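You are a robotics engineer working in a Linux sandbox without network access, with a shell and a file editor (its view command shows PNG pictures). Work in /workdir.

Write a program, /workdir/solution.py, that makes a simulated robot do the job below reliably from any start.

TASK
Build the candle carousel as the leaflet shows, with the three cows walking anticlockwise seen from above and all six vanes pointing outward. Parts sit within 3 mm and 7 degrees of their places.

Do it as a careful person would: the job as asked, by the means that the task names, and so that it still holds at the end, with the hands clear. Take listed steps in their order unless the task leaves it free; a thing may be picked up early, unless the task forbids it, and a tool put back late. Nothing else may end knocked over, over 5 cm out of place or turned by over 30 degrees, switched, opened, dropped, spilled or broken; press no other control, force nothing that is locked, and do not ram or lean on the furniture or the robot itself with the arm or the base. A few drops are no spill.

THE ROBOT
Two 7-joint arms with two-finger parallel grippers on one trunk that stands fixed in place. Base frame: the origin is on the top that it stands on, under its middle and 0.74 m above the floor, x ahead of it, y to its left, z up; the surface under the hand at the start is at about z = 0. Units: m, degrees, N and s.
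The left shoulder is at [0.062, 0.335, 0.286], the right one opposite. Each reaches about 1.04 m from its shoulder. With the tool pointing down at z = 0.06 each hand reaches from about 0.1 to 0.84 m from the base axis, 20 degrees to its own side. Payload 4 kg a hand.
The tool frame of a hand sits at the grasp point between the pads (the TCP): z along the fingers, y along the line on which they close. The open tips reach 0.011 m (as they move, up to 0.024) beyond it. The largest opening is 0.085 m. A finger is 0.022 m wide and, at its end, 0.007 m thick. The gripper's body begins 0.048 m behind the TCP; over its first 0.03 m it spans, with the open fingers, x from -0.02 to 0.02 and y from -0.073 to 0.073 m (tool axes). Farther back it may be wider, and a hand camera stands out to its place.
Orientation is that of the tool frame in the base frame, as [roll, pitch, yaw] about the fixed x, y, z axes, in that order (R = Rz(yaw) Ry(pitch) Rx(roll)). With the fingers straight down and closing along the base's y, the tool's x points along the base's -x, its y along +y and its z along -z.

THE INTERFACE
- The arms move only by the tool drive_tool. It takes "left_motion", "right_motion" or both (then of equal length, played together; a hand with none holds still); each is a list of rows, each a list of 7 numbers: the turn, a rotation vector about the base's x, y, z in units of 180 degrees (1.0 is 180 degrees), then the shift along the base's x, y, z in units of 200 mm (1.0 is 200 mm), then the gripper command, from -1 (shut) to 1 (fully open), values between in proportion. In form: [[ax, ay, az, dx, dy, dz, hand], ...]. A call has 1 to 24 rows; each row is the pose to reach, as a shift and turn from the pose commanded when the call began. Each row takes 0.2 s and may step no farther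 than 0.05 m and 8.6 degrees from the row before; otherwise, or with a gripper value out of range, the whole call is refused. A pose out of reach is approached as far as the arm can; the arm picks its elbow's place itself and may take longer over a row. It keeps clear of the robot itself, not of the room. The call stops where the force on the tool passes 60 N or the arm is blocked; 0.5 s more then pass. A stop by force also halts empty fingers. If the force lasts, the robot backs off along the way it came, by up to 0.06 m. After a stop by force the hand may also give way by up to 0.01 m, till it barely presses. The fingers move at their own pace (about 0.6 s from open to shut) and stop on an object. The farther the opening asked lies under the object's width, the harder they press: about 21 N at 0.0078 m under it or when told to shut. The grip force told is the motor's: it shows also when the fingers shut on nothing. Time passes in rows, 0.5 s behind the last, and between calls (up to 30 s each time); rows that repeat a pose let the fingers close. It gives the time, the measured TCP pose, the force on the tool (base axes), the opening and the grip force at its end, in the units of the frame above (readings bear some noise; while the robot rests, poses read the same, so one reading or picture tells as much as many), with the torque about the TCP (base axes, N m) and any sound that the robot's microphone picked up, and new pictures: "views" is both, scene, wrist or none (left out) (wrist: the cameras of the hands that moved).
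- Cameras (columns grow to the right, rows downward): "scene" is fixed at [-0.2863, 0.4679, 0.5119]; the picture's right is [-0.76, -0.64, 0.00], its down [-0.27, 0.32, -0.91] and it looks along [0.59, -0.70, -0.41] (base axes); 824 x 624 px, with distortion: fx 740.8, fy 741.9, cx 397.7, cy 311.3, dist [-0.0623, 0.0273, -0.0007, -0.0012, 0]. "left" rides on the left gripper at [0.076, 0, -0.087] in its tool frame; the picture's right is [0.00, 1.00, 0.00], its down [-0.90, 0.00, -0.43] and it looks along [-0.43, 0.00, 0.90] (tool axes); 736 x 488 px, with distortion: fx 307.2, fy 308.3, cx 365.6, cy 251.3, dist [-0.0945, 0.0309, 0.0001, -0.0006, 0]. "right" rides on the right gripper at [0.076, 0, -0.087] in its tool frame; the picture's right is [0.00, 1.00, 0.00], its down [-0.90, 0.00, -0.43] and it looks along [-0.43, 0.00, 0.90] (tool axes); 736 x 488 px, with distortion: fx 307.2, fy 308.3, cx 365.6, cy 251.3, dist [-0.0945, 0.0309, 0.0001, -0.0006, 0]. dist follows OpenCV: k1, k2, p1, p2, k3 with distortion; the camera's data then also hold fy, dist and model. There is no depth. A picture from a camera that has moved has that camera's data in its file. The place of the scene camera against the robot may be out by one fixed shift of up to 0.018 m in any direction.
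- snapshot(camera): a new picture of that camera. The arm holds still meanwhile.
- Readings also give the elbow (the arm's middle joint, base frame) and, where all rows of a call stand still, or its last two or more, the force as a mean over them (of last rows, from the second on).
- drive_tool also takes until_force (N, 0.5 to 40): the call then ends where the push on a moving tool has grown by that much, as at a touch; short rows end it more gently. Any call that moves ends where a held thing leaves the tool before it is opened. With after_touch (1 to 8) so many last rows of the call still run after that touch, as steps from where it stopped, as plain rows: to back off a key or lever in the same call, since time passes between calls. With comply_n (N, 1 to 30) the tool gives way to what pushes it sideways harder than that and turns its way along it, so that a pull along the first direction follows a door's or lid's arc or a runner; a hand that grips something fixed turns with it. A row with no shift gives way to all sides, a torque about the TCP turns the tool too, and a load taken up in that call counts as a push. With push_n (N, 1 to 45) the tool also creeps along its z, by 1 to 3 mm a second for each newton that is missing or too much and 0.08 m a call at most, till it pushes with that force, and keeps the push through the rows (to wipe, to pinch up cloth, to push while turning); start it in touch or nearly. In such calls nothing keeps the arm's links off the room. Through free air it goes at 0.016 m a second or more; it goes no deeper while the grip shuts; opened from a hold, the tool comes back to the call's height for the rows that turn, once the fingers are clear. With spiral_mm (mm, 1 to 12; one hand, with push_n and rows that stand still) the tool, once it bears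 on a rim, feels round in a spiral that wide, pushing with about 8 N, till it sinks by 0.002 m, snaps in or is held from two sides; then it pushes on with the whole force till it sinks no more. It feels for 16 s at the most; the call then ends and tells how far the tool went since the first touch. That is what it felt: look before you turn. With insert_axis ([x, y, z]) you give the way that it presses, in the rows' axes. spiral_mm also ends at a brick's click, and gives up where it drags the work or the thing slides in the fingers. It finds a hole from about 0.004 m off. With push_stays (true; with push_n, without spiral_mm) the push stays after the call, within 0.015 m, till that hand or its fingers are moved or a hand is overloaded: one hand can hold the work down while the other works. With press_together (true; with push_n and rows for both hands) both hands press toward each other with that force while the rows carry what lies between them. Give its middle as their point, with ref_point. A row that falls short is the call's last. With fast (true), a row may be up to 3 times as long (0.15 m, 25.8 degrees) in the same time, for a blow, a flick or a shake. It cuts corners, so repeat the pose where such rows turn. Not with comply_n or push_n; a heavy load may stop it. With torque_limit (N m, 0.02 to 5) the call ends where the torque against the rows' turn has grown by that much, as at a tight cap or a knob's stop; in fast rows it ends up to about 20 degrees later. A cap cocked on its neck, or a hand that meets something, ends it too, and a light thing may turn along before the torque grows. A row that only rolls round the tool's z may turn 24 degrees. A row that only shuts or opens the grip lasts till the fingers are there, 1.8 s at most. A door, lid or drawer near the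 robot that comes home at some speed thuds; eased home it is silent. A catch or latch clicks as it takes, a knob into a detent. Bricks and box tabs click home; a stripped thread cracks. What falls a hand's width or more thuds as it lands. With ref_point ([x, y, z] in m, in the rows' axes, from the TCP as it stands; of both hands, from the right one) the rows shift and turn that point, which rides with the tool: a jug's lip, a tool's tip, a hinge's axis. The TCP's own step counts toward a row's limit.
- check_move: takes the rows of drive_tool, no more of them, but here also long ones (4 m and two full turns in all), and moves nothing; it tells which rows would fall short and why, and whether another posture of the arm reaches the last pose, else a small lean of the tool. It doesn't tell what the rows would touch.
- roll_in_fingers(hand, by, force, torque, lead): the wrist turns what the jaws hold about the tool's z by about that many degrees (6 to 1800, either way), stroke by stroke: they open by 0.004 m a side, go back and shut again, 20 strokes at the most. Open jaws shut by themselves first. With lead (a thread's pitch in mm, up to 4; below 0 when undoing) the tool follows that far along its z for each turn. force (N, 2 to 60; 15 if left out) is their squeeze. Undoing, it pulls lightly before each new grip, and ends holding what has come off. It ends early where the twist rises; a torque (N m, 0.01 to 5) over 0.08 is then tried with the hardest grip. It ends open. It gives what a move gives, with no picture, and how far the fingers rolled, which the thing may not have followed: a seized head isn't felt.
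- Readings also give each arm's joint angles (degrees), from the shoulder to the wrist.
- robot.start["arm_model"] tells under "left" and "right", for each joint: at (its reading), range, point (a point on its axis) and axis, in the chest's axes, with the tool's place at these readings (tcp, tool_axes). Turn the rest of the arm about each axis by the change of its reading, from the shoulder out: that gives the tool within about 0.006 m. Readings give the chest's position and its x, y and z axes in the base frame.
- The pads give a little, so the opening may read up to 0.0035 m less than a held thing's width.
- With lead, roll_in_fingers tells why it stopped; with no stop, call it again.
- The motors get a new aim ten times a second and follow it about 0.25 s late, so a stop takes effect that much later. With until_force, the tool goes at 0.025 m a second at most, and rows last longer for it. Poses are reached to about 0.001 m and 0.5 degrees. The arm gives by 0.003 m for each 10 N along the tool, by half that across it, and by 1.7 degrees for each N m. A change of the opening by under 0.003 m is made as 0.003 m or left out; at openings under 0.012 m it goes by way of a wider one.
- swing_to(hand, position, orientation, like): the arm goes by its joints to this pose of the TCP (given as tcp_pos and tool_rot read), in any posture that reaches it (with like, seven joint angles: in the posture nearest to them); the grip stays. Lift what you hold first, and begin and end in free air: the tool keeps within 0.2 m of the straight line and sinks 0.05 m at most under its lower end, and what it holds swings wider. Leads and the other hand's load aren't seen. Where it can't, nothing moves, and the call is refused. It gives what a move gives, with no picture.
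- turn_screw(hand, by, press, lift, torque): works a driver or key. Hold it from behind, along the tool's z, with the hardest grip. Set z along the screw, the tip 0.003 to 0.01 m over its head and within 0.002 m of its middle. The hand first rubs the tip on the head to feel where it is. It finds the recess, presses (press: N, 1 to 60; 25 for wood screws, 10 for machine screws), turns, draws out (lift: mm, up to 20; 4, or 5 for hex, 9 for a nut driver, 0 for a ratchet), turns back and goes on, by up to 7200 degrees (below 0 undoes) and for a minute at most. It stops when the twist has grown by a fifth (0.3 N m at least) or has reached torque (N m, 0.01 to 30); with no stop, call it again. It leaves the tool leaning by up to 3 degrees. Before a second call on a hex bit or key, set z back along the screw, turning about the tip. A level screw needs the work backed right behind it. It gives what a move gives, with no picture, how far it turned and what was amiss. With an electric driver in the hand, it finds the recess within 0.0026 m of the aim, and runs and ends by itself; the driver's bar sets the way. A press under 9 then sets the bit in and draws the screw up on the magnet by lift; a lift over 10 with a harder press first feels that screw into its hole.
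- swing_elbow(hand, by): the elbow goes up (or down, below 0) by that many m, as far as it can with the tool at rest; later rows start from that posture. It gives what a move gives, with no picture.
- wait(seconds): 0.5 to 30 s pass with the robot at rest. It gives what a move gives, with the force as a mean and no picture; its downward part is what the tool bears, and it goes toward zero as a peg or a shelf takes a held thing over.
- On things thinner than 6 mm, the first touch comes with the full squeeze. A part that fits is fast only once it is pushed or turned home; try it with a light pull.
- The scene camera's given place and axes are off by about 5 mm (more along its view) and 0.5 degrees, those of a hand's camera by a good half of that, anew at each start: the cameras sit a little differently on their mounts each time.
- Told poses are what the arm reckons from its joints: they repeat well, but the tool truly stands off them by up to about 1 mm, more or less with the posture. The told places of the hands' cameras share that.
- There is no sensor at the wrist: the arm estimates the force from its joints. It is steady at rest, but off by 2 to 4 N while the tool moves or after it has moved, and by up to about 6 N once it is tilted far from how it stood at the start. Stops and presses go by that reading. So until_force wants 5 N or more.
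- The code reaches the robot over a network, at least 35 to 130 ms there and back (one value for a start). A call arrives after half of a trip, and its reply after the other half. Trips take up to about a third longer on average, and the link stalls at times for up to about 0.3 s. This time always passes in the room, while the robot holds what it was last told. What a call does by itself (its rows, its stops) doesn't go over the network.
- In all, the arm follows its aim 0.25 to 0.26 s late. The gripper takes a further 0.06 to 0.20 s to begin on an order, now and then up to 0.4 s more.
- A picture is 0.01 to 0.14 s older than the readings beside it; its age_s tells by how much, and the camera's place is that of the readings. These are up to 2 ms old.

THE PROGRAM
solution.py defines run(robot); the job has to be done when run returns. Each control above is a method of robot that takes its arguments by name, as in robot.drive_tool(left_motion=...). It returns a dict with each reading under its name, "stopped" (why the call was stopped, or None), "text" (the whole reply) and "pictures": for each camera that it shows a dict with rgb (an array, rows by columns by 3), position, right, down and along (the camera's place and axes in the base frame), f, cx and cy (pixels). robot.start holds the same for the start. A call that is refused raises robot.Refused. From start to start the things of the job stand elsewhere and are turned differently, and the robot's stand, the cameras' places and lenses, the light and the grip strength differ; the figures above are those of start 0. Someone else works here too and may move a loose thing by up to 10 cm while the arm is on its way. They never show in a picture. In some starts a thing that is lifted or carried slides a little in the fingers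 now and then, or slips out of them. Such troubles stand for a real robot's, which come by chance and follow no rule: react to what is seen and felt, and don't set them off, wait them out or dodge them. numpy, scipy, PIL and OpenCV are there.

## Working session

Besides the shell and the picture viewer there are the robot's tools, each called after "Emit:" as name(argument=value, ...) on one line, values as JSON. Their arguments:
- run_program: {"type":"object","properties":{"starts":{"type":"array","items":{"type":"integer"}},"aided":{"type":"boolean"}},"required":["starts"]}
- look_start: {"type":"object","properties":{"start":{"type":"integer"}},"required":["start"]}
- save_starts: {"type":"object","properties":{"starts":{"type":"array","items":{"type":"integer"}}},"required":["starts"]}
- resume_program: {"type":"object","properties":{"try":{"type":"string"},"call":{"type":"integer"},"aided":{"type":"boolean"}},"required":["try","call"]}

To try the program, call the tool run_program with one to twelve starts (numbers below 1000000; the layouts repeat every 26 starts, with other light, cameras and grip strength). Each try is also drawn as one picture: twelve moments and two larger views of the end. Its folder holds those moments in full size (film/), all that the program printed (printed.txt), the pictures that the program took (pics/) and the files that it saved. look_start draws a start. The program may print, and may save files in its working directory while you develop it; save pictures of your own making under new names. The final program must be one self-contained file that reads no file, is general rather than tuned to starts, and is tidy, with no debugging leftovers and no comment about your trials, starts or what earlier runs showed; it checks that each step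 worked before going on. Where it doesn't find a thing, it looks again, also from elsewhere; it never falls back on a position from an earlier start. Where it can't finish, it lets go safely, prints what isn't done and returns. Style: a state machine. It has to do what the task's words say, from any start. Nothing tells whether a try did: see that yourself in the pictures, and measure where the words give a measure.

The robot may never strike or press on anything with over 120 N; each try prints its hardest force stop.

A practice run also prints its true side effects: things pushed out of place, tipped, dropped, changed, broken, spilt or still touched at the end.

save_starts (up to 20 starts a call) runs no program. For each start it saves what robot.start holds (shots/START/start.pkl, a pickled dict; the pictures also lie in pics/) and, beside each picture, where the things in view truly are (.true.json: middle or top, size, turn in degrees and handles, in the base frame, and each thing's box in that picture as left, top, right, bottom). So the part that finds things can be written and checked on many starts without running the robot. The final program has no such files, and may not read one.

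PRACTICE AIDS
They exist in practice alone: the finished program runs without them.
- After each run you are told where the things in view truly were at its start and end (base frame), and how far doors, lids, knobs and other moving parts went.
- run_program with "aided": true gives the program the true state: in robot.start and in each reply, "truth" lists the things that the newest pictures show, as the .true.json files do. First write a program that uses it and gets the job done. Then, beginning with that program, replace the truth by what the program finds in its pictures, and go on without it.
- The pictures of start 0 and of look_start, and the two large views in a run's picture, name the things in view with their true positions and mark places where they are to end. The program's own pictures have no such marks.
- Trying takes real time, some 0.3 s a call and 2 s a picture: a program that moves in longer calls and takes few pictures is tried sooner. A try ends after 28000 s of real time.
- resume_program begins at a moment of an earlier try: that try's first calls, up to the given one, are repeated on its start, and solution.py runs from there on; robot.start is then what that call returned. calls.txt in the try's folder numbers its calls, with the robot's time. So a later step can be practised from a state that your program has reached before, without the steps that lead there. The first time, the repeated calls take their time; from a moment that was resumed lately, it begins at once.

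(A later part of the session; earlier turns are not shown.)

Emit:
run_program(starts=[286,287,288,289,290,291,292,293,294,295,296,297])

```text
start 286: the program ran to its end; ended at 2013 s after 1174 calls; force stops 0; side effects: none; picture: runs/029_start286/film.png
truly, at the start (base frame, m): carousel base middle [0.292, -0.096, 0.009], turned -92.0 degrees; carousel platter middle [0.295, 0.171, 0.084], turned -106.0 degrees; wooden cow middle [0.391, -0.397, 0.02], turned 27.0 degrees; wooden cow middle [0.168, -0.295, 0.016], turned -176.0 degrees; wooden cow middle [0.353, 0.017, 0.007], turned -49.0 degrees; carousel pillar middle [0.41, -0.244, 0.082], turned -90.0 degrees; carousel candle middle [0.233, -0.302, 0.045], turned -90.0 degrees; carousel pillar middle [0.41, -0.3, 0.082], turned -90.0 degrees; carousel candle middle [0.293, -0.302, 0.045], turned -90.0 degrees; carousel crossbar middle [0.338, 0.145, 0.006], turned -80.0 degrees; carousel hub middle [0.106, -0.078, 0.013], turned -100.0 degrees; carousel vane middle [0.444, 0.142, 0.029], turned 0.0 degrees; carousel vane middle [0.426, 0.218, 0.01], turned -169.0 degrees; carousel vane middle [0.439, -0.034, 0.029], turned -169.0 degrees; carousel vane middle [0.183, -0.119, 0.01], turned 76.0 degrees; carousel vane middle [0.443, -0.11, 0.029], turned 0.0 degrees
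truly, at the end (base frame, m): carousel base middle [0.292, -0.096, 0.009], turned -92.0 degrees; carousel platter middle [0.292, -0.096, 0.087], turned -152.0 degrees; wooden cow middle [0.277, -0.123, 0.044], turned -32.0 degrees; wooden cow middle [0.276, -0.069, 0.044], turned -152.0 degrees; wooden cow middle [0.323, -0.096, 0.044], turned 88.0 degrees; carousel pillar middle [0.295, -0.027, 0.076], turned 67.0 degrees; carousel candle middle [0.361, -0.099, 0.039], turned -76.0 degrees; carousel pillar middle [0.289, -0.165, 0.076], turned 38.0 degrees; carousel candle middle [0.223, -0.094, 0.039], turned -89.0 degrees; carousel crossbar middle [0.292, -0.096, 0.139], turned -92.0 degrees; carousel hub middle [0.292, -0.096, 0.167], turned -94.0 degrees; carousel vane middle [0.297, -0.043, 0.183], turned 86.0 degrees; carousel vane middle [0.34, -0.073, 0.183], turned 26.0 degrees; carousel vane middle [0.249, -0.066, 0.183], turned 146.0 degrees; carousel vane middle [0.288, -0.149, 0.183], turned -94.0 degrees; carousel vane middle [0.336, -0.126, 0.183], turned -34.0 degrees
Setback: the hub slipped in the left hand.
The carousel is built.

start 287: the program ran to its end; ended at 2046 s after 1253 calls; force stops 0; side effects: none; picture: runs/029_start287/film.png
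truly, at the start (base frame, m): carousel base middle [0.282, -0.08, 0.009], turned -90.0 degrees; carousel platter middle [0.32, 0.11, 0.077], turned -58.0 degrees; wooden cow middle [0.338, -0.182, 0.016], turned 161.0 degrees; wooden cow middle [0.211, -0.211, 0.02], turned -163.0 degrees; wooden cow middle [0.36, -0.401, 0.02], turned 25.0 degrees; carousel pillar middle [0.436, -0.27, 0.082], turned -85.0 degrees; carousel candle middle [0.297, -0.298, 0.045], turned -90.0 degrees; carousel pillar middle [0.442, -0.326, 0.082], turned -85.0 degrees; carousel candle middle [0.357, -0.298, 0.045], turned -90.0 degrees; carousel crossbar middle [0.439, 0.231, 0.006], turned 32.0 degrees; carousel hub middle [0.146, 0.043, 0.013], turned -74.0 degrees; carousel vane middle [0.476, 0.22, 0.017], turned -43.0 degrees; carousel vane middle [0.377, -0.036, 0.007], turned 88.0 degrees; carousel vane middle [0.16, 0.182, 0.01], turned 87.0 degrees; carousel vane middle [0.443, -0.047, 0.029], turned 0.0 degrees; carousel vane middle [0.443, -0.11, 0.029], turned 0.0 degrees
truly, at the end (base frame, m): carousel base middle [0.282, -0.08, 0.009], turned -90.0 degrees; carousel platter middle [0.282, -0.08, 0.087], turned -91.0 degrees; wooden cow middle [0.297, -0.053, 0.044], turned 150.0 degrees; wooden cow middle [0.252, -0.081, 0.044], turned -91.0 degrees; wooden cow middle [0.298, -0.106, 0.044], turned 29.0 degrees; carousel pillar middle [0.282, -0.011, 0.076], turned -27.0 degrees; carousel candle middle [0.351, -0.08, 0.039], turned -149.0 degrees; carousel pillar middle [0.282, -0.149, 0.076], turned -24.0 degrees; carousel candle middle [0.213, -0.08, 0.039], turned -89.0 degrees; carousel crossbar middle [0.282, -0.08, 0.139], turned 90.0 degrees; carousel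 hub middle [0.283, -0.08, 0.167], turned -149.0 degrees; carousel vane middle [0.328, -0.052, 0.183], turned 31.0 degrees; carousel vane middle [0.236, -0.055, 0.183], turned 152.0 degrees; carousel vane middle [0.284, -0.133, 0.183], turned -89.0 degrees; carousel vane middle [0.329, -0.105, 0.183], turned -28.0 degrees; carousel vane middle [0.281, -0.027, 0.183], turned 91.0 degrees
Setback: the left hand met something.
The carousel is built.

start 288: the program ran to its end; ended at 1786 s after 1227 calls; force stops 0; side effects: none; picture: runs/029_start288/film.png
truly, at the start (base frame, m): carousel base middle [0.298, -0.084, 0.009], turned -90.0 degrees; carousel platter middle [0.32, 0.219, 0.079], turned -78.0 degrees; wooden cow middle [0.112, -0.01, 0.02], turned -64.0 degrees; wooden cow middle [0.246, -0.184, 0.02], turned 108.0 degrees; wooden cow middle [0.139, -0.078, 0.02], turned 38.0 degrees; carousel pillar middle [0.412, -0.253, 0.082], turned -77.0 degrees; carousel candle middle [0.274, -0.343, 0.045], turned -91.0 degrees; carousel pillar middle [0.425, -0.308, 0.082], turned -77.0 degrees; carousel candle middle [0.334, -0.344, 0.045], turned -91.0 degrees; carousel crossbar middle [0.331, 0.111, 0.006], turned -91.0 degrees; carousel hub middle [0.177, 0.02, 0.013], turned -90.0 degrees; carousel vane middle [0.137, 0.09, 0.01], turned -49.0 degrees; carousel vane middle [0.42, 0.06, 0.029], turned -22.0 degrees; carousel vane middle [0.472, 0.202, 0.01], turned -84.0 degrees; carousel vane middle [0.187, -0.076, 0.009], turned -95.0 degrees; carousel vane middle [0.113, -0.137, 0.01], turned 144.0 degrees
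truly, at the end (base frame, m): carousel base middle [0.298, -0.084, 0.009], turned -90.0 degrees; carousel platter middle [0.298, -0.084, 0.087], turned -89.0 degrees; wooden cow middle [0.313, -0.056, 0.044], turned 151.0 degrees; wooden cow middle [0.315, -0.109, 0.044], turned 31.0 degrees; wooden cow middle [0.268, -0.085, 0.044], turned -89.0 degrees; carousel pillar middle [0.298, -0.153, 0.076], turned -78.0 degrees; carousel candle middle [0.229, -0.084, 0.039], turned -150.0 degrees; carousel pillar middle [0.298, -0.015, 0.076], turned -107.0 degrees; carousel candle middle [0.367, -0.083, 0.039], turned -30.0 degrees; carousel crossbar middle [0.299, -0.083, 0.139], turned -90.0 degrees; carousel hub middle [0.298, -0.084, 0.167], turned -89.0 degrees; carousel vane middle [0.297, -0.031, 0.183], turned 91.0 degrees; carousel vane middle [0.345, -0.109, 0.183], turned -29.0 degrees; carousel vane middle [0.253, -0.111, 0.183], turned -148.0 degrees; carousel vane middle [0.299, -0.137, 0.183], turned -89.0 degrees; carousel vane middle [0.252, -0.058, 0.183], turned 151.0 degrees
The carousel is built.

start 289: the program ran to its end; ended at 2367 s after 1456 calls; force stops 0; side effects: none; picture: runs/029_start289/film.png
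truly, at the start (base frame, m): carousel base middle [0.282, -0.18, 0.009], turned -90.0 degrees; carousel platter middle [0.309, 0.099, 0.081], turned -80.0 degrees; wooden cow middle [0.149, -0.29, 0.02], turned 122.0 degrees; wooden cow middle [0.224, -0.444, 0.02], turned -13.0 degrees; wooden cow middle [0.17, -0.18, 0.02], turned 48.0 degrees; carousel pillar middle [0.438, -0.389, 0.082], turned -90.0 degrees; carousel candle middle [0.297, -0.398, 0.045], turned -90.0 degrees; carousel pillar middle [0.438, -0.445, 0.082], turned -90.0 degrees; carousel candle middle [0.357, -0.398, 0.045], turned -90.0 degrees; carousel crossbar middle [0.335, 0.02, 0.006], turned -88.0 degrees; carousel hub middle [0.082, -0.139, 0.013], turned -36.0 degrees; carousel vane middle [0.416, -0.01, 0.029], turned -15.0 degrees; carousel vane middle [0.442, 0.093, 0.01], turned -21.0 degrees; carousel vane middle [0.289, -0.087, 0.014], turned -98.0 degrees; carousel vane middle [0.451, -0.122, 0.029], turned 118.0 degrees; carousel vane middle [0.345, -0.456, 0.01], turned 180.0 degrees
truly, at the end (base frame, m): carousel base middle [0.282, -0.18, 0.009], turned -90.0 degrees; carousel platter middle [0.282, -0.18, 0.087], turned -150.0 degrees; wooden cow middle [0.313, -0.179, 0.044], turned 90.0 degrees; wooden cow middle [0.265, -0.153, 0.044], turned -150.0 degrees; wooden cow middle [0.267, -0.207, 0.044], turned -30.0 degrees; carousel pillar middle [0.282, -0.111, 0.076], turned -31.0 degrees; carousel candle middle [0.213, -0.18, 0.039], turned -59.0 degrees; carousel pillar middle [0.282, -0.249, 0.076], turned -89.0 degrees; carousel candle middle [0.351, -0.18, 0.039], turned -61.0 degrees; carousel crossbar middle [0.281, -0.18, 0.139], turned -90.0 degrees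; carousel hub middle [0.282, -0.18, 0.167], turned 30.0 degrees; carousel vane middle [0.327, -0.207, 0.183], turned -30.0 degrees; carousel vane middle [0.328, -0.153, 0.183], turned 30.0 degrees; carousel vane middle [0.236, -0.153, 0.183], turned 150.0 degrees; carousel vane middle [0.282, -0.127, 0.183], turned 90.0 degrees; carousel vane middle [0.236, -0.206, 0.183], turned -150.0 degrees
The carousel is built.

start 290: the program ran to its end; ended at 2946 s after 1657 calls; force stops 0; side effects: none; picture: runs/029_start290/film.png
truly, at the start (base frame, m): carousel base middle [0.232, -0.13, 0.009], turned -90.0 degrees; carousel platter middle [0.171, 0.128, 0.083], turned 139.0 degrees; wooden cow middle [0.131, -0.234, 0.007], turned -51.0 degrees; wooden cow middle [0.152, -0.278, 0.02], turned -28.0 degrees; wooden cow middle [0.307, -0.236, 0.007], turned 78.0 degrees; carousel pillar middle [0.39, -0.344, 0.082], turned -100.0 degrees; carousel candle middle [0.237, -0.367, 0.045], turned -91.0 degrees; carousel pillar middle [0.38, -0.4, 0.082], turned -100.0 degrees; carousel candle middle [0.297, -0.369, 0.045], turned -91.0 degrees; carousel crossbar middle [0.303, 0.14, 0.006], turned -107.0 degrees; carousel hub middle [0.081, -0.143, 0.013], turned -141.0 degrees; carousel vane middle [0.413, 0.152, 0.01], turned 164.0 degrees; carousel vane middle [0.304, 0.139, 0.017], turned 0.0 degrees; carousel vane middle [0.33, 0.097, 0.023], turned -17.0 degrees; carousel vane middle [0.394, -0.096, 0.029], turned 0.0 degrees; carousel vane middle [0.302, -0.033, 0.01], turned -12.0 degrees
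truly, at the end (base frame, m): carousel base middle [0.232, -0.13, 0.009], turned -90.0 degrees; carousel platter middle [0.232, -0.13, 0.087], turned 90.0 degrees; wooden cow middle [0.215, -0.104, 0.044], turned -150.0 degrees; wooden cow middle [0.263, -0.129, 0.044], turned 90.0 degrees; wooden cow middle [0.218, -0.157, 0.044], turned -30.0 degrees; carousel pillar middle [0.232, -0.061, 0.076], turned -98.0 degrees; carousel candle middle [0.301, -0.13, 0.039], turned 176.0 degrees; carousel pillar middle [0.232, -0.199, 0.076], turned 110.0 degrees; carousel candle middle [0.163, -0.13, 0.039], turned -62.0 degrees; carousel crossbar middle [0.232, -0.13, 0.139], turned -90.0 degrees; carousel hub middle [0.232, -0.13, 0.167], turned -149.0 degrees; carousel vane middle [0.186, -0.104, 0.183], turned 151.0 degrees; carousel vane middle [0.233, -0.183, 0.183], turned -89.0 degrees; carousel vane middle [0.231, -0.077, 0.183], turned 91.0 degrees; carousel vane middle [0.277, -0.103, 0.183], turned 31.0 degrees; carousel vane middle [0.279, -0.155, 0.183], turned -29.0 degrees
Setback: the right hand met something.
Setback: the left hand met something.
Setback: the right hand met something.
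Setback: the left hand met something.
Setback: the left hand met something.
Setback: the left hand met something.
The carousel is built.

start 291: the program ran to its end; ended at 1704 s after 989 calls; force stops 0; side effects: none; picture: runs/029_start291/film.png
truly, at the start (base frame, m): carousel base middle [0.282, -0.08, 0.009], turned -90.0 degrees; carousel platter middle [0.117, 0.162, 0.077], turned -116.0 degrees; wooden cow middle [0.229, -0.302, 0.02], turned -143.0 degrees; wooden cow middle [0.473, -0.385, 0.02], turned -128.0 degrees; wooden cow middle [0.194, -0.121, 0.02], turned 118.0 degrees; carousel pillar middle [0.434, -0.251, 0.082], turned -88.0 degrees; carousel candle middle [0.297, -0.298, 0.045], turned -90.0 degrees; carousel pillar middle [0.436, -0.306, 0.082], turned -88.0 degrees; carousel candle middle [0.357, -0.298, 0.045], turned -90.0 degrees; carousel crossbar middle [0.337, 0.163, 0.006], turned -102.0 degrees; carousel hub middle [0.095, -0.025, 0.013], turned 174.0 degrees; carousel vane middle [0.462, 0.2, 0.01], turned -164.0 degrees; carousel vane middle [0.252, -0.034, 0.023], turned -77.0 degrees; carousel vane middle [0.444, 0.016, 0.029], turned 0.0 degrees; carousel vane middle [0.443, -0.047, 0.029], turned 0.0 degrees; carousel vane middle [0.421, -0.152, 0.029], turned 15.0 degrees
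truly, at the end (base frame, m): carousel base middle [0.282, -0.08, 0.009], turned -90.0 degrees; carousel platter middle [0.282, -0.08, 0.087], turned 30.0 degrees; wooden cow middle [0.251, -0.081, 0.044], turned -90.0 degrees; wooden cow middle [0.297, -0.053, 0.044], turned 150.0 degrees; wooden cow middle [0.298, -0.106, 0.044], turned 30.0 degrees; carousel pillar middle [0.282, -0.149, 0.076], turned -87.0 degrees; carousel candle middle [0.213, -0.08, 0.039], turned -121.0 degrees; carousel candle middle [0.351, -0.08, 0.039], turned -90.0 degrees; carousel crossbar middle [0.282, -0.08, 0.139], turned -90.0 degrees; carousel hub middle [0.282, -0.08, 0.167], turned -149.0 degrees; carousel vane middle [0.328, -0.105, 0.183], turned -28.0 degrees; carousel vane middle [0.237, -0.108, 0.183], turned -149.0 degrees; carousel vane middle [0.283, -0.133, 0.183], turned -89.0 degrees; carousel vane middle [0.327, -0.053, 0.183], turned 32.0 degrees; carousel vane middle [0.235, -0.055, 0.183], turned 151.0 degrees; carousel vane middle [0.281, -0.027, 0.183], turned 91.0 degrees
The carousel is built.

start 292: the program ran to its end; ended at 2294 s after 1392 calls; force stops 0; side effects: none; picture: runs/029_start292/film.png
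truly, at the start (base frame, m): carousel base middle [0.282, -0.13, 0.009], turned -90.0 degrees; carousel platter middle [0.228, 0.164, 0.091], turned -169.0 degrees; wooden cow middle [0.139, -0.221, 0.02], turned 38.0 degrees; wooden cow middle [0.309, -0.406, 0.02], turned 1.0 degrees; wooden cow middle [0.221, -0.374, 0.02], turned -151.0 degrees; carousel pillar middle [0.436, -0.348, 0.082], turned -74.0 degrees; carousel candle middle [0.297, -0.348, 0.045], turned -90.0 degrees; carousel pillar middle [0.451, -0.402, 0.082], turned -74.0 degrees; carousel candle middle [0.357, -0.348, 0.045], turned -90.0 degrees; carousel crossbar middle [0.401, 0.148, 0.006], turned 4.0 degrees; carousel hub middle [0.119, 0.008, 0.013], turned 10.0 degrees; carousel vane middle [0.434, 0.139, 0.02], turned -115.0 degrees; carousel vane middle [0.303, -0.028, 0.007], turned -32.0 degrees; carousel vane middle [0.398, -0.171, 0.03], turned 10.0 degrees; carousel vane middle [0.341, 0.056, 0.009], turned -17.0 degrees; carousel vane middle [0.155, -0.153, 0.01], turned -72.0 degrees
truly, at the end (base frame, m): carousel base middle [0.282, -0.13, 0.009], turned -90.0 degrees; carousel platter middle [0.282, -0.13, 0.087], turned -90.0 degrees; wooden cow middle [0.298, -0.156, 0.044], turned 31.0 degrees; wooden cow middle [0.251, -0.131, 0.044], turned -91.0 degrees; wooden cow middle [0.296, -0.103, 0.044], turned 150.0 degrees; carousel pillar middle [0.282, -0.061, 0.076], turned 13.0 degrees; carousel candle middle [0.213, -0.13, 0.039], turned -90.0 degrees; carousel pillar middle [0.282, -0.199, 0.076], turned 16.0 degrees; carousel candle middle [0.351, -0.13, 0.039], turned -120.0 degrees; carousel crossbar middle [0.282, -0.13, 0.139], turned 90.0 degrees; carousel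 hub middle [0.282, -0.13, 0.167], turned 89.0 degrees; carousel vane middle [0.283, -0.077, 0.183], turned 89.0 degrees; carousel vane middle [0.327, -0.157, 0.183], turned -31.0 degrees; carousel vane middle [0.237, -0.103, 0.183], turned 149.0 degrees; carousel vane middle [0.236, -0.156, 0.183], turned -151.0 degrees; carousel vane middle [0.281, -0.183, 0.183], turned -91.0 degrees
Setback: the platter has shifted in the fingers.
Setback: the left hand shut to 10 mm instead of 15.
Setback: the left hand shut to 10 mm instead of 15.
The carousel is built.

start 293: the program ran to its end; ended at 2092 s after 1193 calls; force stops 0; side effects: none; picture: runs/029_start293/film.png
truly, at the start (base frame, m): carousel base middle [0.276, -0.065, 0.009], turned -96.0 degrees; carousel platter middle [0.161, 0.167, 0.076], turned -144.0 degrees; wooden cow middle [0.162, -0.052, 0.007], turned -68.0 degrees; wooden cow middle [0.327, -0.159, 0.007], turned 18.0 degrees; wooden cow middle [0.216, -0.337, 0.02], turned -32.0 degrees; carousel pillar middle [0.436, -0.284, 0.082], turned -95.0 degrees; carousel candle middle [0.297, -0.298, 0.045], turned -90.0 degrees; carousel pillar middle [0.431, -0.34, 0.082], turned -95.0 degrees; carousel candle middle [0.357, -0.298, 0.045], turned -90.0 degrees; carousel crossbar middle [0.324, 0.186, 0.006], turned 86.0 degrees; carousel hub middle [0.109, 0.071, 0.013], turned 36.0 degrees; carousel vane middle [0.352, 0.251, 0.016], turned 16.0 degrees; carousel vane middle [0.48, 0.226, 0.01], turned 19.0 degrees; carousel vane middle [0.489, 0.075, 0.011], turned -91.0 degrees; carousel vane middle [0.453, -0.026, 0.029], turned 115.0 degrees; carousel vane middle [0.217, -0.204, 0.01], turned 98.0 degrees
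truly, at the end (base frame, m): carousel base middle [0.276, -0.065, 0.009], turned -96.0 degrees; carousel platter middle [0.276, -0.065, 0.087], turned -155.0 degrees; wooden cow middle [0.259, -0.091, 0.044], turned -36.0 degrees; wooden cow middle [0.262, -0.037, 0.044], turned -156.0 degrees; wooden cow middle [0.307, -0.066, 0.044], turned 85.0 degrees; carousel pillar middle [0.283, 0.004, 0.076], turned -14.0 degrees; carousel candle middle [0.208, -0.058, 0.039], turned -96.0 degrees; carousel pillar middle [0.269, -0.134, 0.076], turned -42.0 degrees; carousel candle middle [0.345, -0.072, 0.039], turned 24.0 degrees; carousel crossbar middle [0.277, -0.065, 0.139], turned 84.0 degrees; carousel hub middle [0.276, -0.065, 0.167], turned 24.0 degrees; carousel vane middle [0.271, -0.118, 0.183], turned -96.0 degrees; carousel vane middle [0.319, -0.096, 0.183], turned -36.0 degrees; carousel vane middle [0.228, -0.087, 0.183], turned -156.0 degrees; carousel vane middle [0.233, -0.034, 0.183], turned 144.0 degrees; carousel vane middle [0.324, -0.043, 0.183], turned 24.0 degrees
The carousel is built.

start 294: the program ran to its end; ended at 1861 s after 1075 calls; force stops 0; side effects: none; picture: runs/029_start294/film.png
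truly, at the start (base frame, m): carousel base middle [0.282, -0.08, 0.009], turned -90.0 degrees; carousel platter middle [0.247, 0.164, 0.081], turned -5.0 degrees; wooden cow middle [0.123, -0.068, 0.02], turned -12.0 degrees; wooden cow middle [0.363, -0.148, 0.02], turned 119.0 degrees; wooden cow middle [0.369, -0.356, 0.02], turned -106.0 degrees; carousel pillar middle [0.429, -0.264, 0.082], turned -86.0 degrees; carousel candle middle [0.265, -0.296, 0.045], turned -90.0 degrees; carousel pillar middle [0.433, -0.32, 0.082], turned -86.0 degrees; carousel candle middle [0.325, -0.297, 0.045], turned -90.0 degrees; carousel crossbar middle [0.398, 0.214, 0.006], turned -170.0 degrees; carousel hub middle [0.131, 0.035, 0.013], turned -172.0 degrees; carousel vane middle [0.444, 0.142, 0.029], turned 0.0 degrees; carousel vane middle [0.375, 0.054, 0.007], turned -113.0 degrees; carousel vane middle [0.356, 0.259, 0.01], turned 8.0 degrees; carousel vane middle [0.392, -0.045, 0.019], turned -36.0 degrees; carousel vane middle [0.136, -0.198, 0.01], turned -149.0 degrees
truly, at the end (base frame, m): carousel base middle [0.282, -0.08, 0.009], turned -90.0 degrees; carousel platter middle [0.282, -0.08, 0.087], turned -30.0 degrees; wooden cow middle [0.268, -0.108, 0.044], turned -29.0 degrees; wooden cow middle [0.266, -0.054, 0.044], turned -150.0 degrees; wooden cow middle [0.313, -0.079, 0.044], turned 90.0 degrees; carousel pillar middle [0.283, -0.149, 0.076], turned -147.0 degrees; carousel candle middle [0.214, -0.081, 0.039], turned -90.0 degrees; carousel pillar middle [0.282, -0.011, 0.076], turned 63.0 degrees; carousel candle middle [0.352, -0.08, 0.039], turned -31.0 degrees; carousel crossbar middle [0.283, -0.081, 0.139], turned 90.0 degrees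; carousel hub middle [0.282, -0.08, 0.167], turned 150.0 degrees; carousel vane middle [0.282, -0.133, 0.183], turned -90.0 degrees; carousel vane middle [0.328, -0.107, 0.183], turned -30.0 degrees; carousel vane middle [0.236, -0.106, 0.183], turned -150.0 degrees; carousel vane middle [0.237, -0.053, 0.183], turned 150.0 degrees; carousel vane middle [0.283, -0.027, 0.183], turned 90.0 degrees
Setback: the right hand met something.
The carousel is built.

start 295: the program ran to its end; ended at 2390 s after 1279 calls; force stops 0; side effects: none; picture: runs/029_start295/film.png
truly, at the start (base frame, m): carousel base middle [0.282, -0.08, 0.009], turned -90.0 degrees; carousel platter middle [0.31, 0.098, 0.083], turned -76.0 degrees; wooden cow middle [0.155, -0.071, 0.02], turned 55.0 degrees; wooden cow middle [0.097, -0.07, 0.02], turned -160.0 degrees; wooden cow middle [0.367, -0.347, 0.02], turned 5.0 degrees; carousel pillar middle [0.437, -0.255, 0.082], turned -84.0 degrees; carousel candle middle [0.301, -0.322, 0.045], turned -87.0 degrees; carousel pillar middle [0.443, -0.311, 0.082], turned -84.0 degrees; carousel candle middle [0.361, -0.319, 0.045], turned -87.0 degrees; carousel crossbar middle [0.322, 0.131, 0.006], turned -83.0 degrees; carousel hub middle [0.132, 0.019, 0.013], turned -147.0 degrees; carousel vane middle [0.172, 0.174, 0.009], turned -165.0 degrees; carousel vane middle [0.426, 0.256, 0.01], turned 48.0 degrees; carousel vane middle [0.419, 0.015, 0.029], turned 12.0 degrees; carousel vane middle [0.379, -0.112, 0.011], turned 78.0 degrees; carousel vane middle [0.185, -0.265, 0.01], turned 176.0 degrees
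truly, at the end (base frame, m): carousel base middle [0.281, -0.079, 0.009], turned -90.0 degrees; carousel platter middle [0.281, -0.079, 0.087], turned -91.0 degrees; wooden cow middle [0.296, -0.052, 0.044], turned 149.0 degrees; wooden cow middle [0.297, -0.106, 0.044], turned 29.0 degrees; wooden cow middle [0.25, -0.08, 0.044], turned -90.0 degrees; carousel pillar middle [0.281, -0.148, 0.076], turned -156.0 degrees; carousel candle middle [0.212, -0.079, 0.039], turned -86.0 degrees; carousel pillar middle [0.281, -0.01, 0.076], turned 5.0 degrees; carousel candle middle [0.35, -0.079, 0.039], turned -58.0 degrees; carousel crossbar middle [0.281, -0.079, 0.139], turned 90.0 degrees; carousel hub middle [0.281, -0.079, 0.167], turned -151.0 degrees; carousel vane middle [0.28, -0.132, 0.183], turned -91.0 degrees; carousel vane middle [0.235, -0.105, 0.183], turned -151.0 degrees; carousel vane middle [0.327, -0.054, 0.183], turned 29.0 degrees; carousel vane middle [0.282, -0.026, 0.183], turned 89.0 degrees; carousel vane middle [0.236, -0.052, 0.183], turned 149.0 degrees
Setback: the crossbar is not where it was expected.
Setback: the vane slipped in the left hand.
The carousel is built.

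start 296: the program ran to its end; ended at 2150 s after 1219 calls; force stops 0; side effects: none; picture: runs/029_start296/film.png
truly, at the start (base frame, m): carousel base middle [0.258, -0.196, 0.009], turned -88.0 degrees; carousel platter middle [0.297, -0.027, 0.088], turned 29.0 degrees; wooden cow middle [0.157, -0.249, 0.02], turned 175.0 degrees; wooden cow middle [0.449, -0.498, 0.02], turned -120.0 degrees; wooden cow middle [0.513, -0.452, 0.02], turned -147.0 degrees; carousel pillar middle [0.444, -0.363, 0.082], turned -84.0 degrees; carousel candle middle [0.297, -0.398, 0.045], turned -90.0 degrees; carousel pillar middle [0.45, -0.419, 0.082], turned -84.0 degrees; carousel candle middle [0.357, -0.398, 0.045], turned -90.0 degrees; carousel crossbar middle [0.335, 0.026, 0.006], turned -96.0 degrees; carousel hub middle [0.086, -0.075, 0.013], turned 27.0 degrees; carousel vane middle [0.478, 0.107, 0.01], turned 159.0 degrees; carousel vane middle [0.221, 0.109, 0.017], turned 139.0 degrees; carousel vane middle [0.413, -0.049, 0.029], turned -37.0 degrees; carousel vane middle [0.444, -0.146, 0.029], turned 0.0 degrees; carousel vane middle [0.334, -0.206, 0.023], turned 121.0 degrees
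truly, at the end (base frame, m): carousel base middle [0.258, -0.196, 0.009], turned -88.0 degrees; carousel platter middle [0.258, -0.196, 0.087], turned 32.0 degrees; wooden cow middle [0.272, -0.169, 0.044], turned 152.0 degrees; wooden cow middle [0.227, -0.199, 0.044], turned -87.0 degrees; wooden cow middle [0.275, -0.222, 0.044], turned 32.0 degrees; carousel pillar middle [0.256, -0.128, 0.076], turned 8.0 degrees; carousel candle middle [0.189, -0.199, 0.039], turned -58.0 degrees; carousel pillar middle [0.261, -0.265, 0.076], turned -54.0 degrees; carousel candle middle [0.327, -0.194, 0.039], turned -149.0 degrees; carousel crossbar middle [0.259, -0.196, 0.139], turned -88.0 degrees; carousel hub middle [0.258, -0.197, 0.167], turned 154.0 degrees; carousel vane middle [0.255, -0.144, 0.183], turned 94.0 degrees; carousel vane middle [0.211, -0.173, 0.183], turned 154.0 degrees; carousel vane middle [0.262, -0.249, 0.183], turned -86.0 degrees; carousel vane middle [0.302, -0.167, 0.183], turned 34.0 degrees; carousel vane middle [0.306, -0.22, 0.183], turned -26.0 degrees
Setback: the left hand met something.
Setback: the right hand shut to 10 mm instead of 15.
The carousel is built.

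start 297: the program ran to its end; ended at 2282 s after 1253 calls; force stops 0; side effects: none; picture: runs/029_start297/film.png
truly, at the start (base frame, m): carousel base middle [0.264, -0.089, 0.009], turned -89.0 degrees; carousel platter middle [0.235, 0.201, 0.091], turned 68.0 degrees; wooden cow middle [0.213, -0.344, 0.02], turned -154.0 degrees; wooden cow middle [0.39, -0.373, 0.02], turned 170.0 degrees; wooden cow middle [0.505, -0.331, 0.02], turned -108.0 degrees; carousel pillar middle [0.427, -0.258, 0.082], turned -87.0 degrees; carousel candle middle [0.292, -0.326, 0.045], turned -89.0 degrees; carousel pillar middle [0.429, -0.314, 0.082], turned -87.0 degrees; carousel candle middle [0.352, -0.324, 0.045], turned -89.0 degrees; carousel crossbar middle [0.339, 0.113, 0.006], turned -88.0 degrees; carousel hub middle [0.124, 0.075, 0.013], turned -146.0 degrees; carousel vane middle [0.462, 0.205, 0.01], turned -95.0 degrees; carousel vane middle [0.15, -0.032, 0.007], turned -175.0 degrees; carousel vane middle [0.36, 0.182, 0.011], turned 161.0 degrees; carousel vane middle [0.373, 0.068, 0.007], turned 68.0 degrees; carousel vane middle [0.4, -0.066, 0.029], turned -79.0 degrees
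truly, at the end (base frame, m): carousel base middle [0.265, -0.089, 0.009], turned -89.0 degrees; carousel platter middle [0.265, -0.089, 0.087], turned 32.0 degrees; wooden cow middle [0.234, -0.092, 0.044], turned -89.0 degrees; wooden cow middle [0.282, -0.115, 0.044], turned 32.0 degrees; wooden cow middle [0.278, -0.062, 0.044], turned 152.0 degrees; carousel pillar middle [0.265, -0.158, 0.076], turned -117.0 degrees; carousel candle middle [0.334, -0.089, 0.039], turned -28.0 degrees; carousel pillar middle [0.264, -0.02, 0.076], turned 155.0 degrees; carousel candle middle [0.196, -0.09, 0.039], turned -57.0 degrees; carousel crossbar middle [0.265, -0.089, 0.139], turned -89.0 degrees; carousel hub middle [0.265, -0.09, 0.167], turned -150.0 degrees; carousel vane middle [0.219, -0.117, 0.183], turned -150.0 degrees; carousel vane middle [0.264, -0.037, 0.183], turned 90.0 degrees; carousel vane middle [0.219, -0.063, 0.183], turned 150.0 degrees; carousel vane middle [0.311, -0.116, 0.183], turned -30.0 degrees; carousel vane middle [0.265, -0.142, 0.183], turned -90.0 degrees
Setback: the vane slipped in the left hand.
Setback: the vane slipped in the right hand.
The carousel is built.
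```

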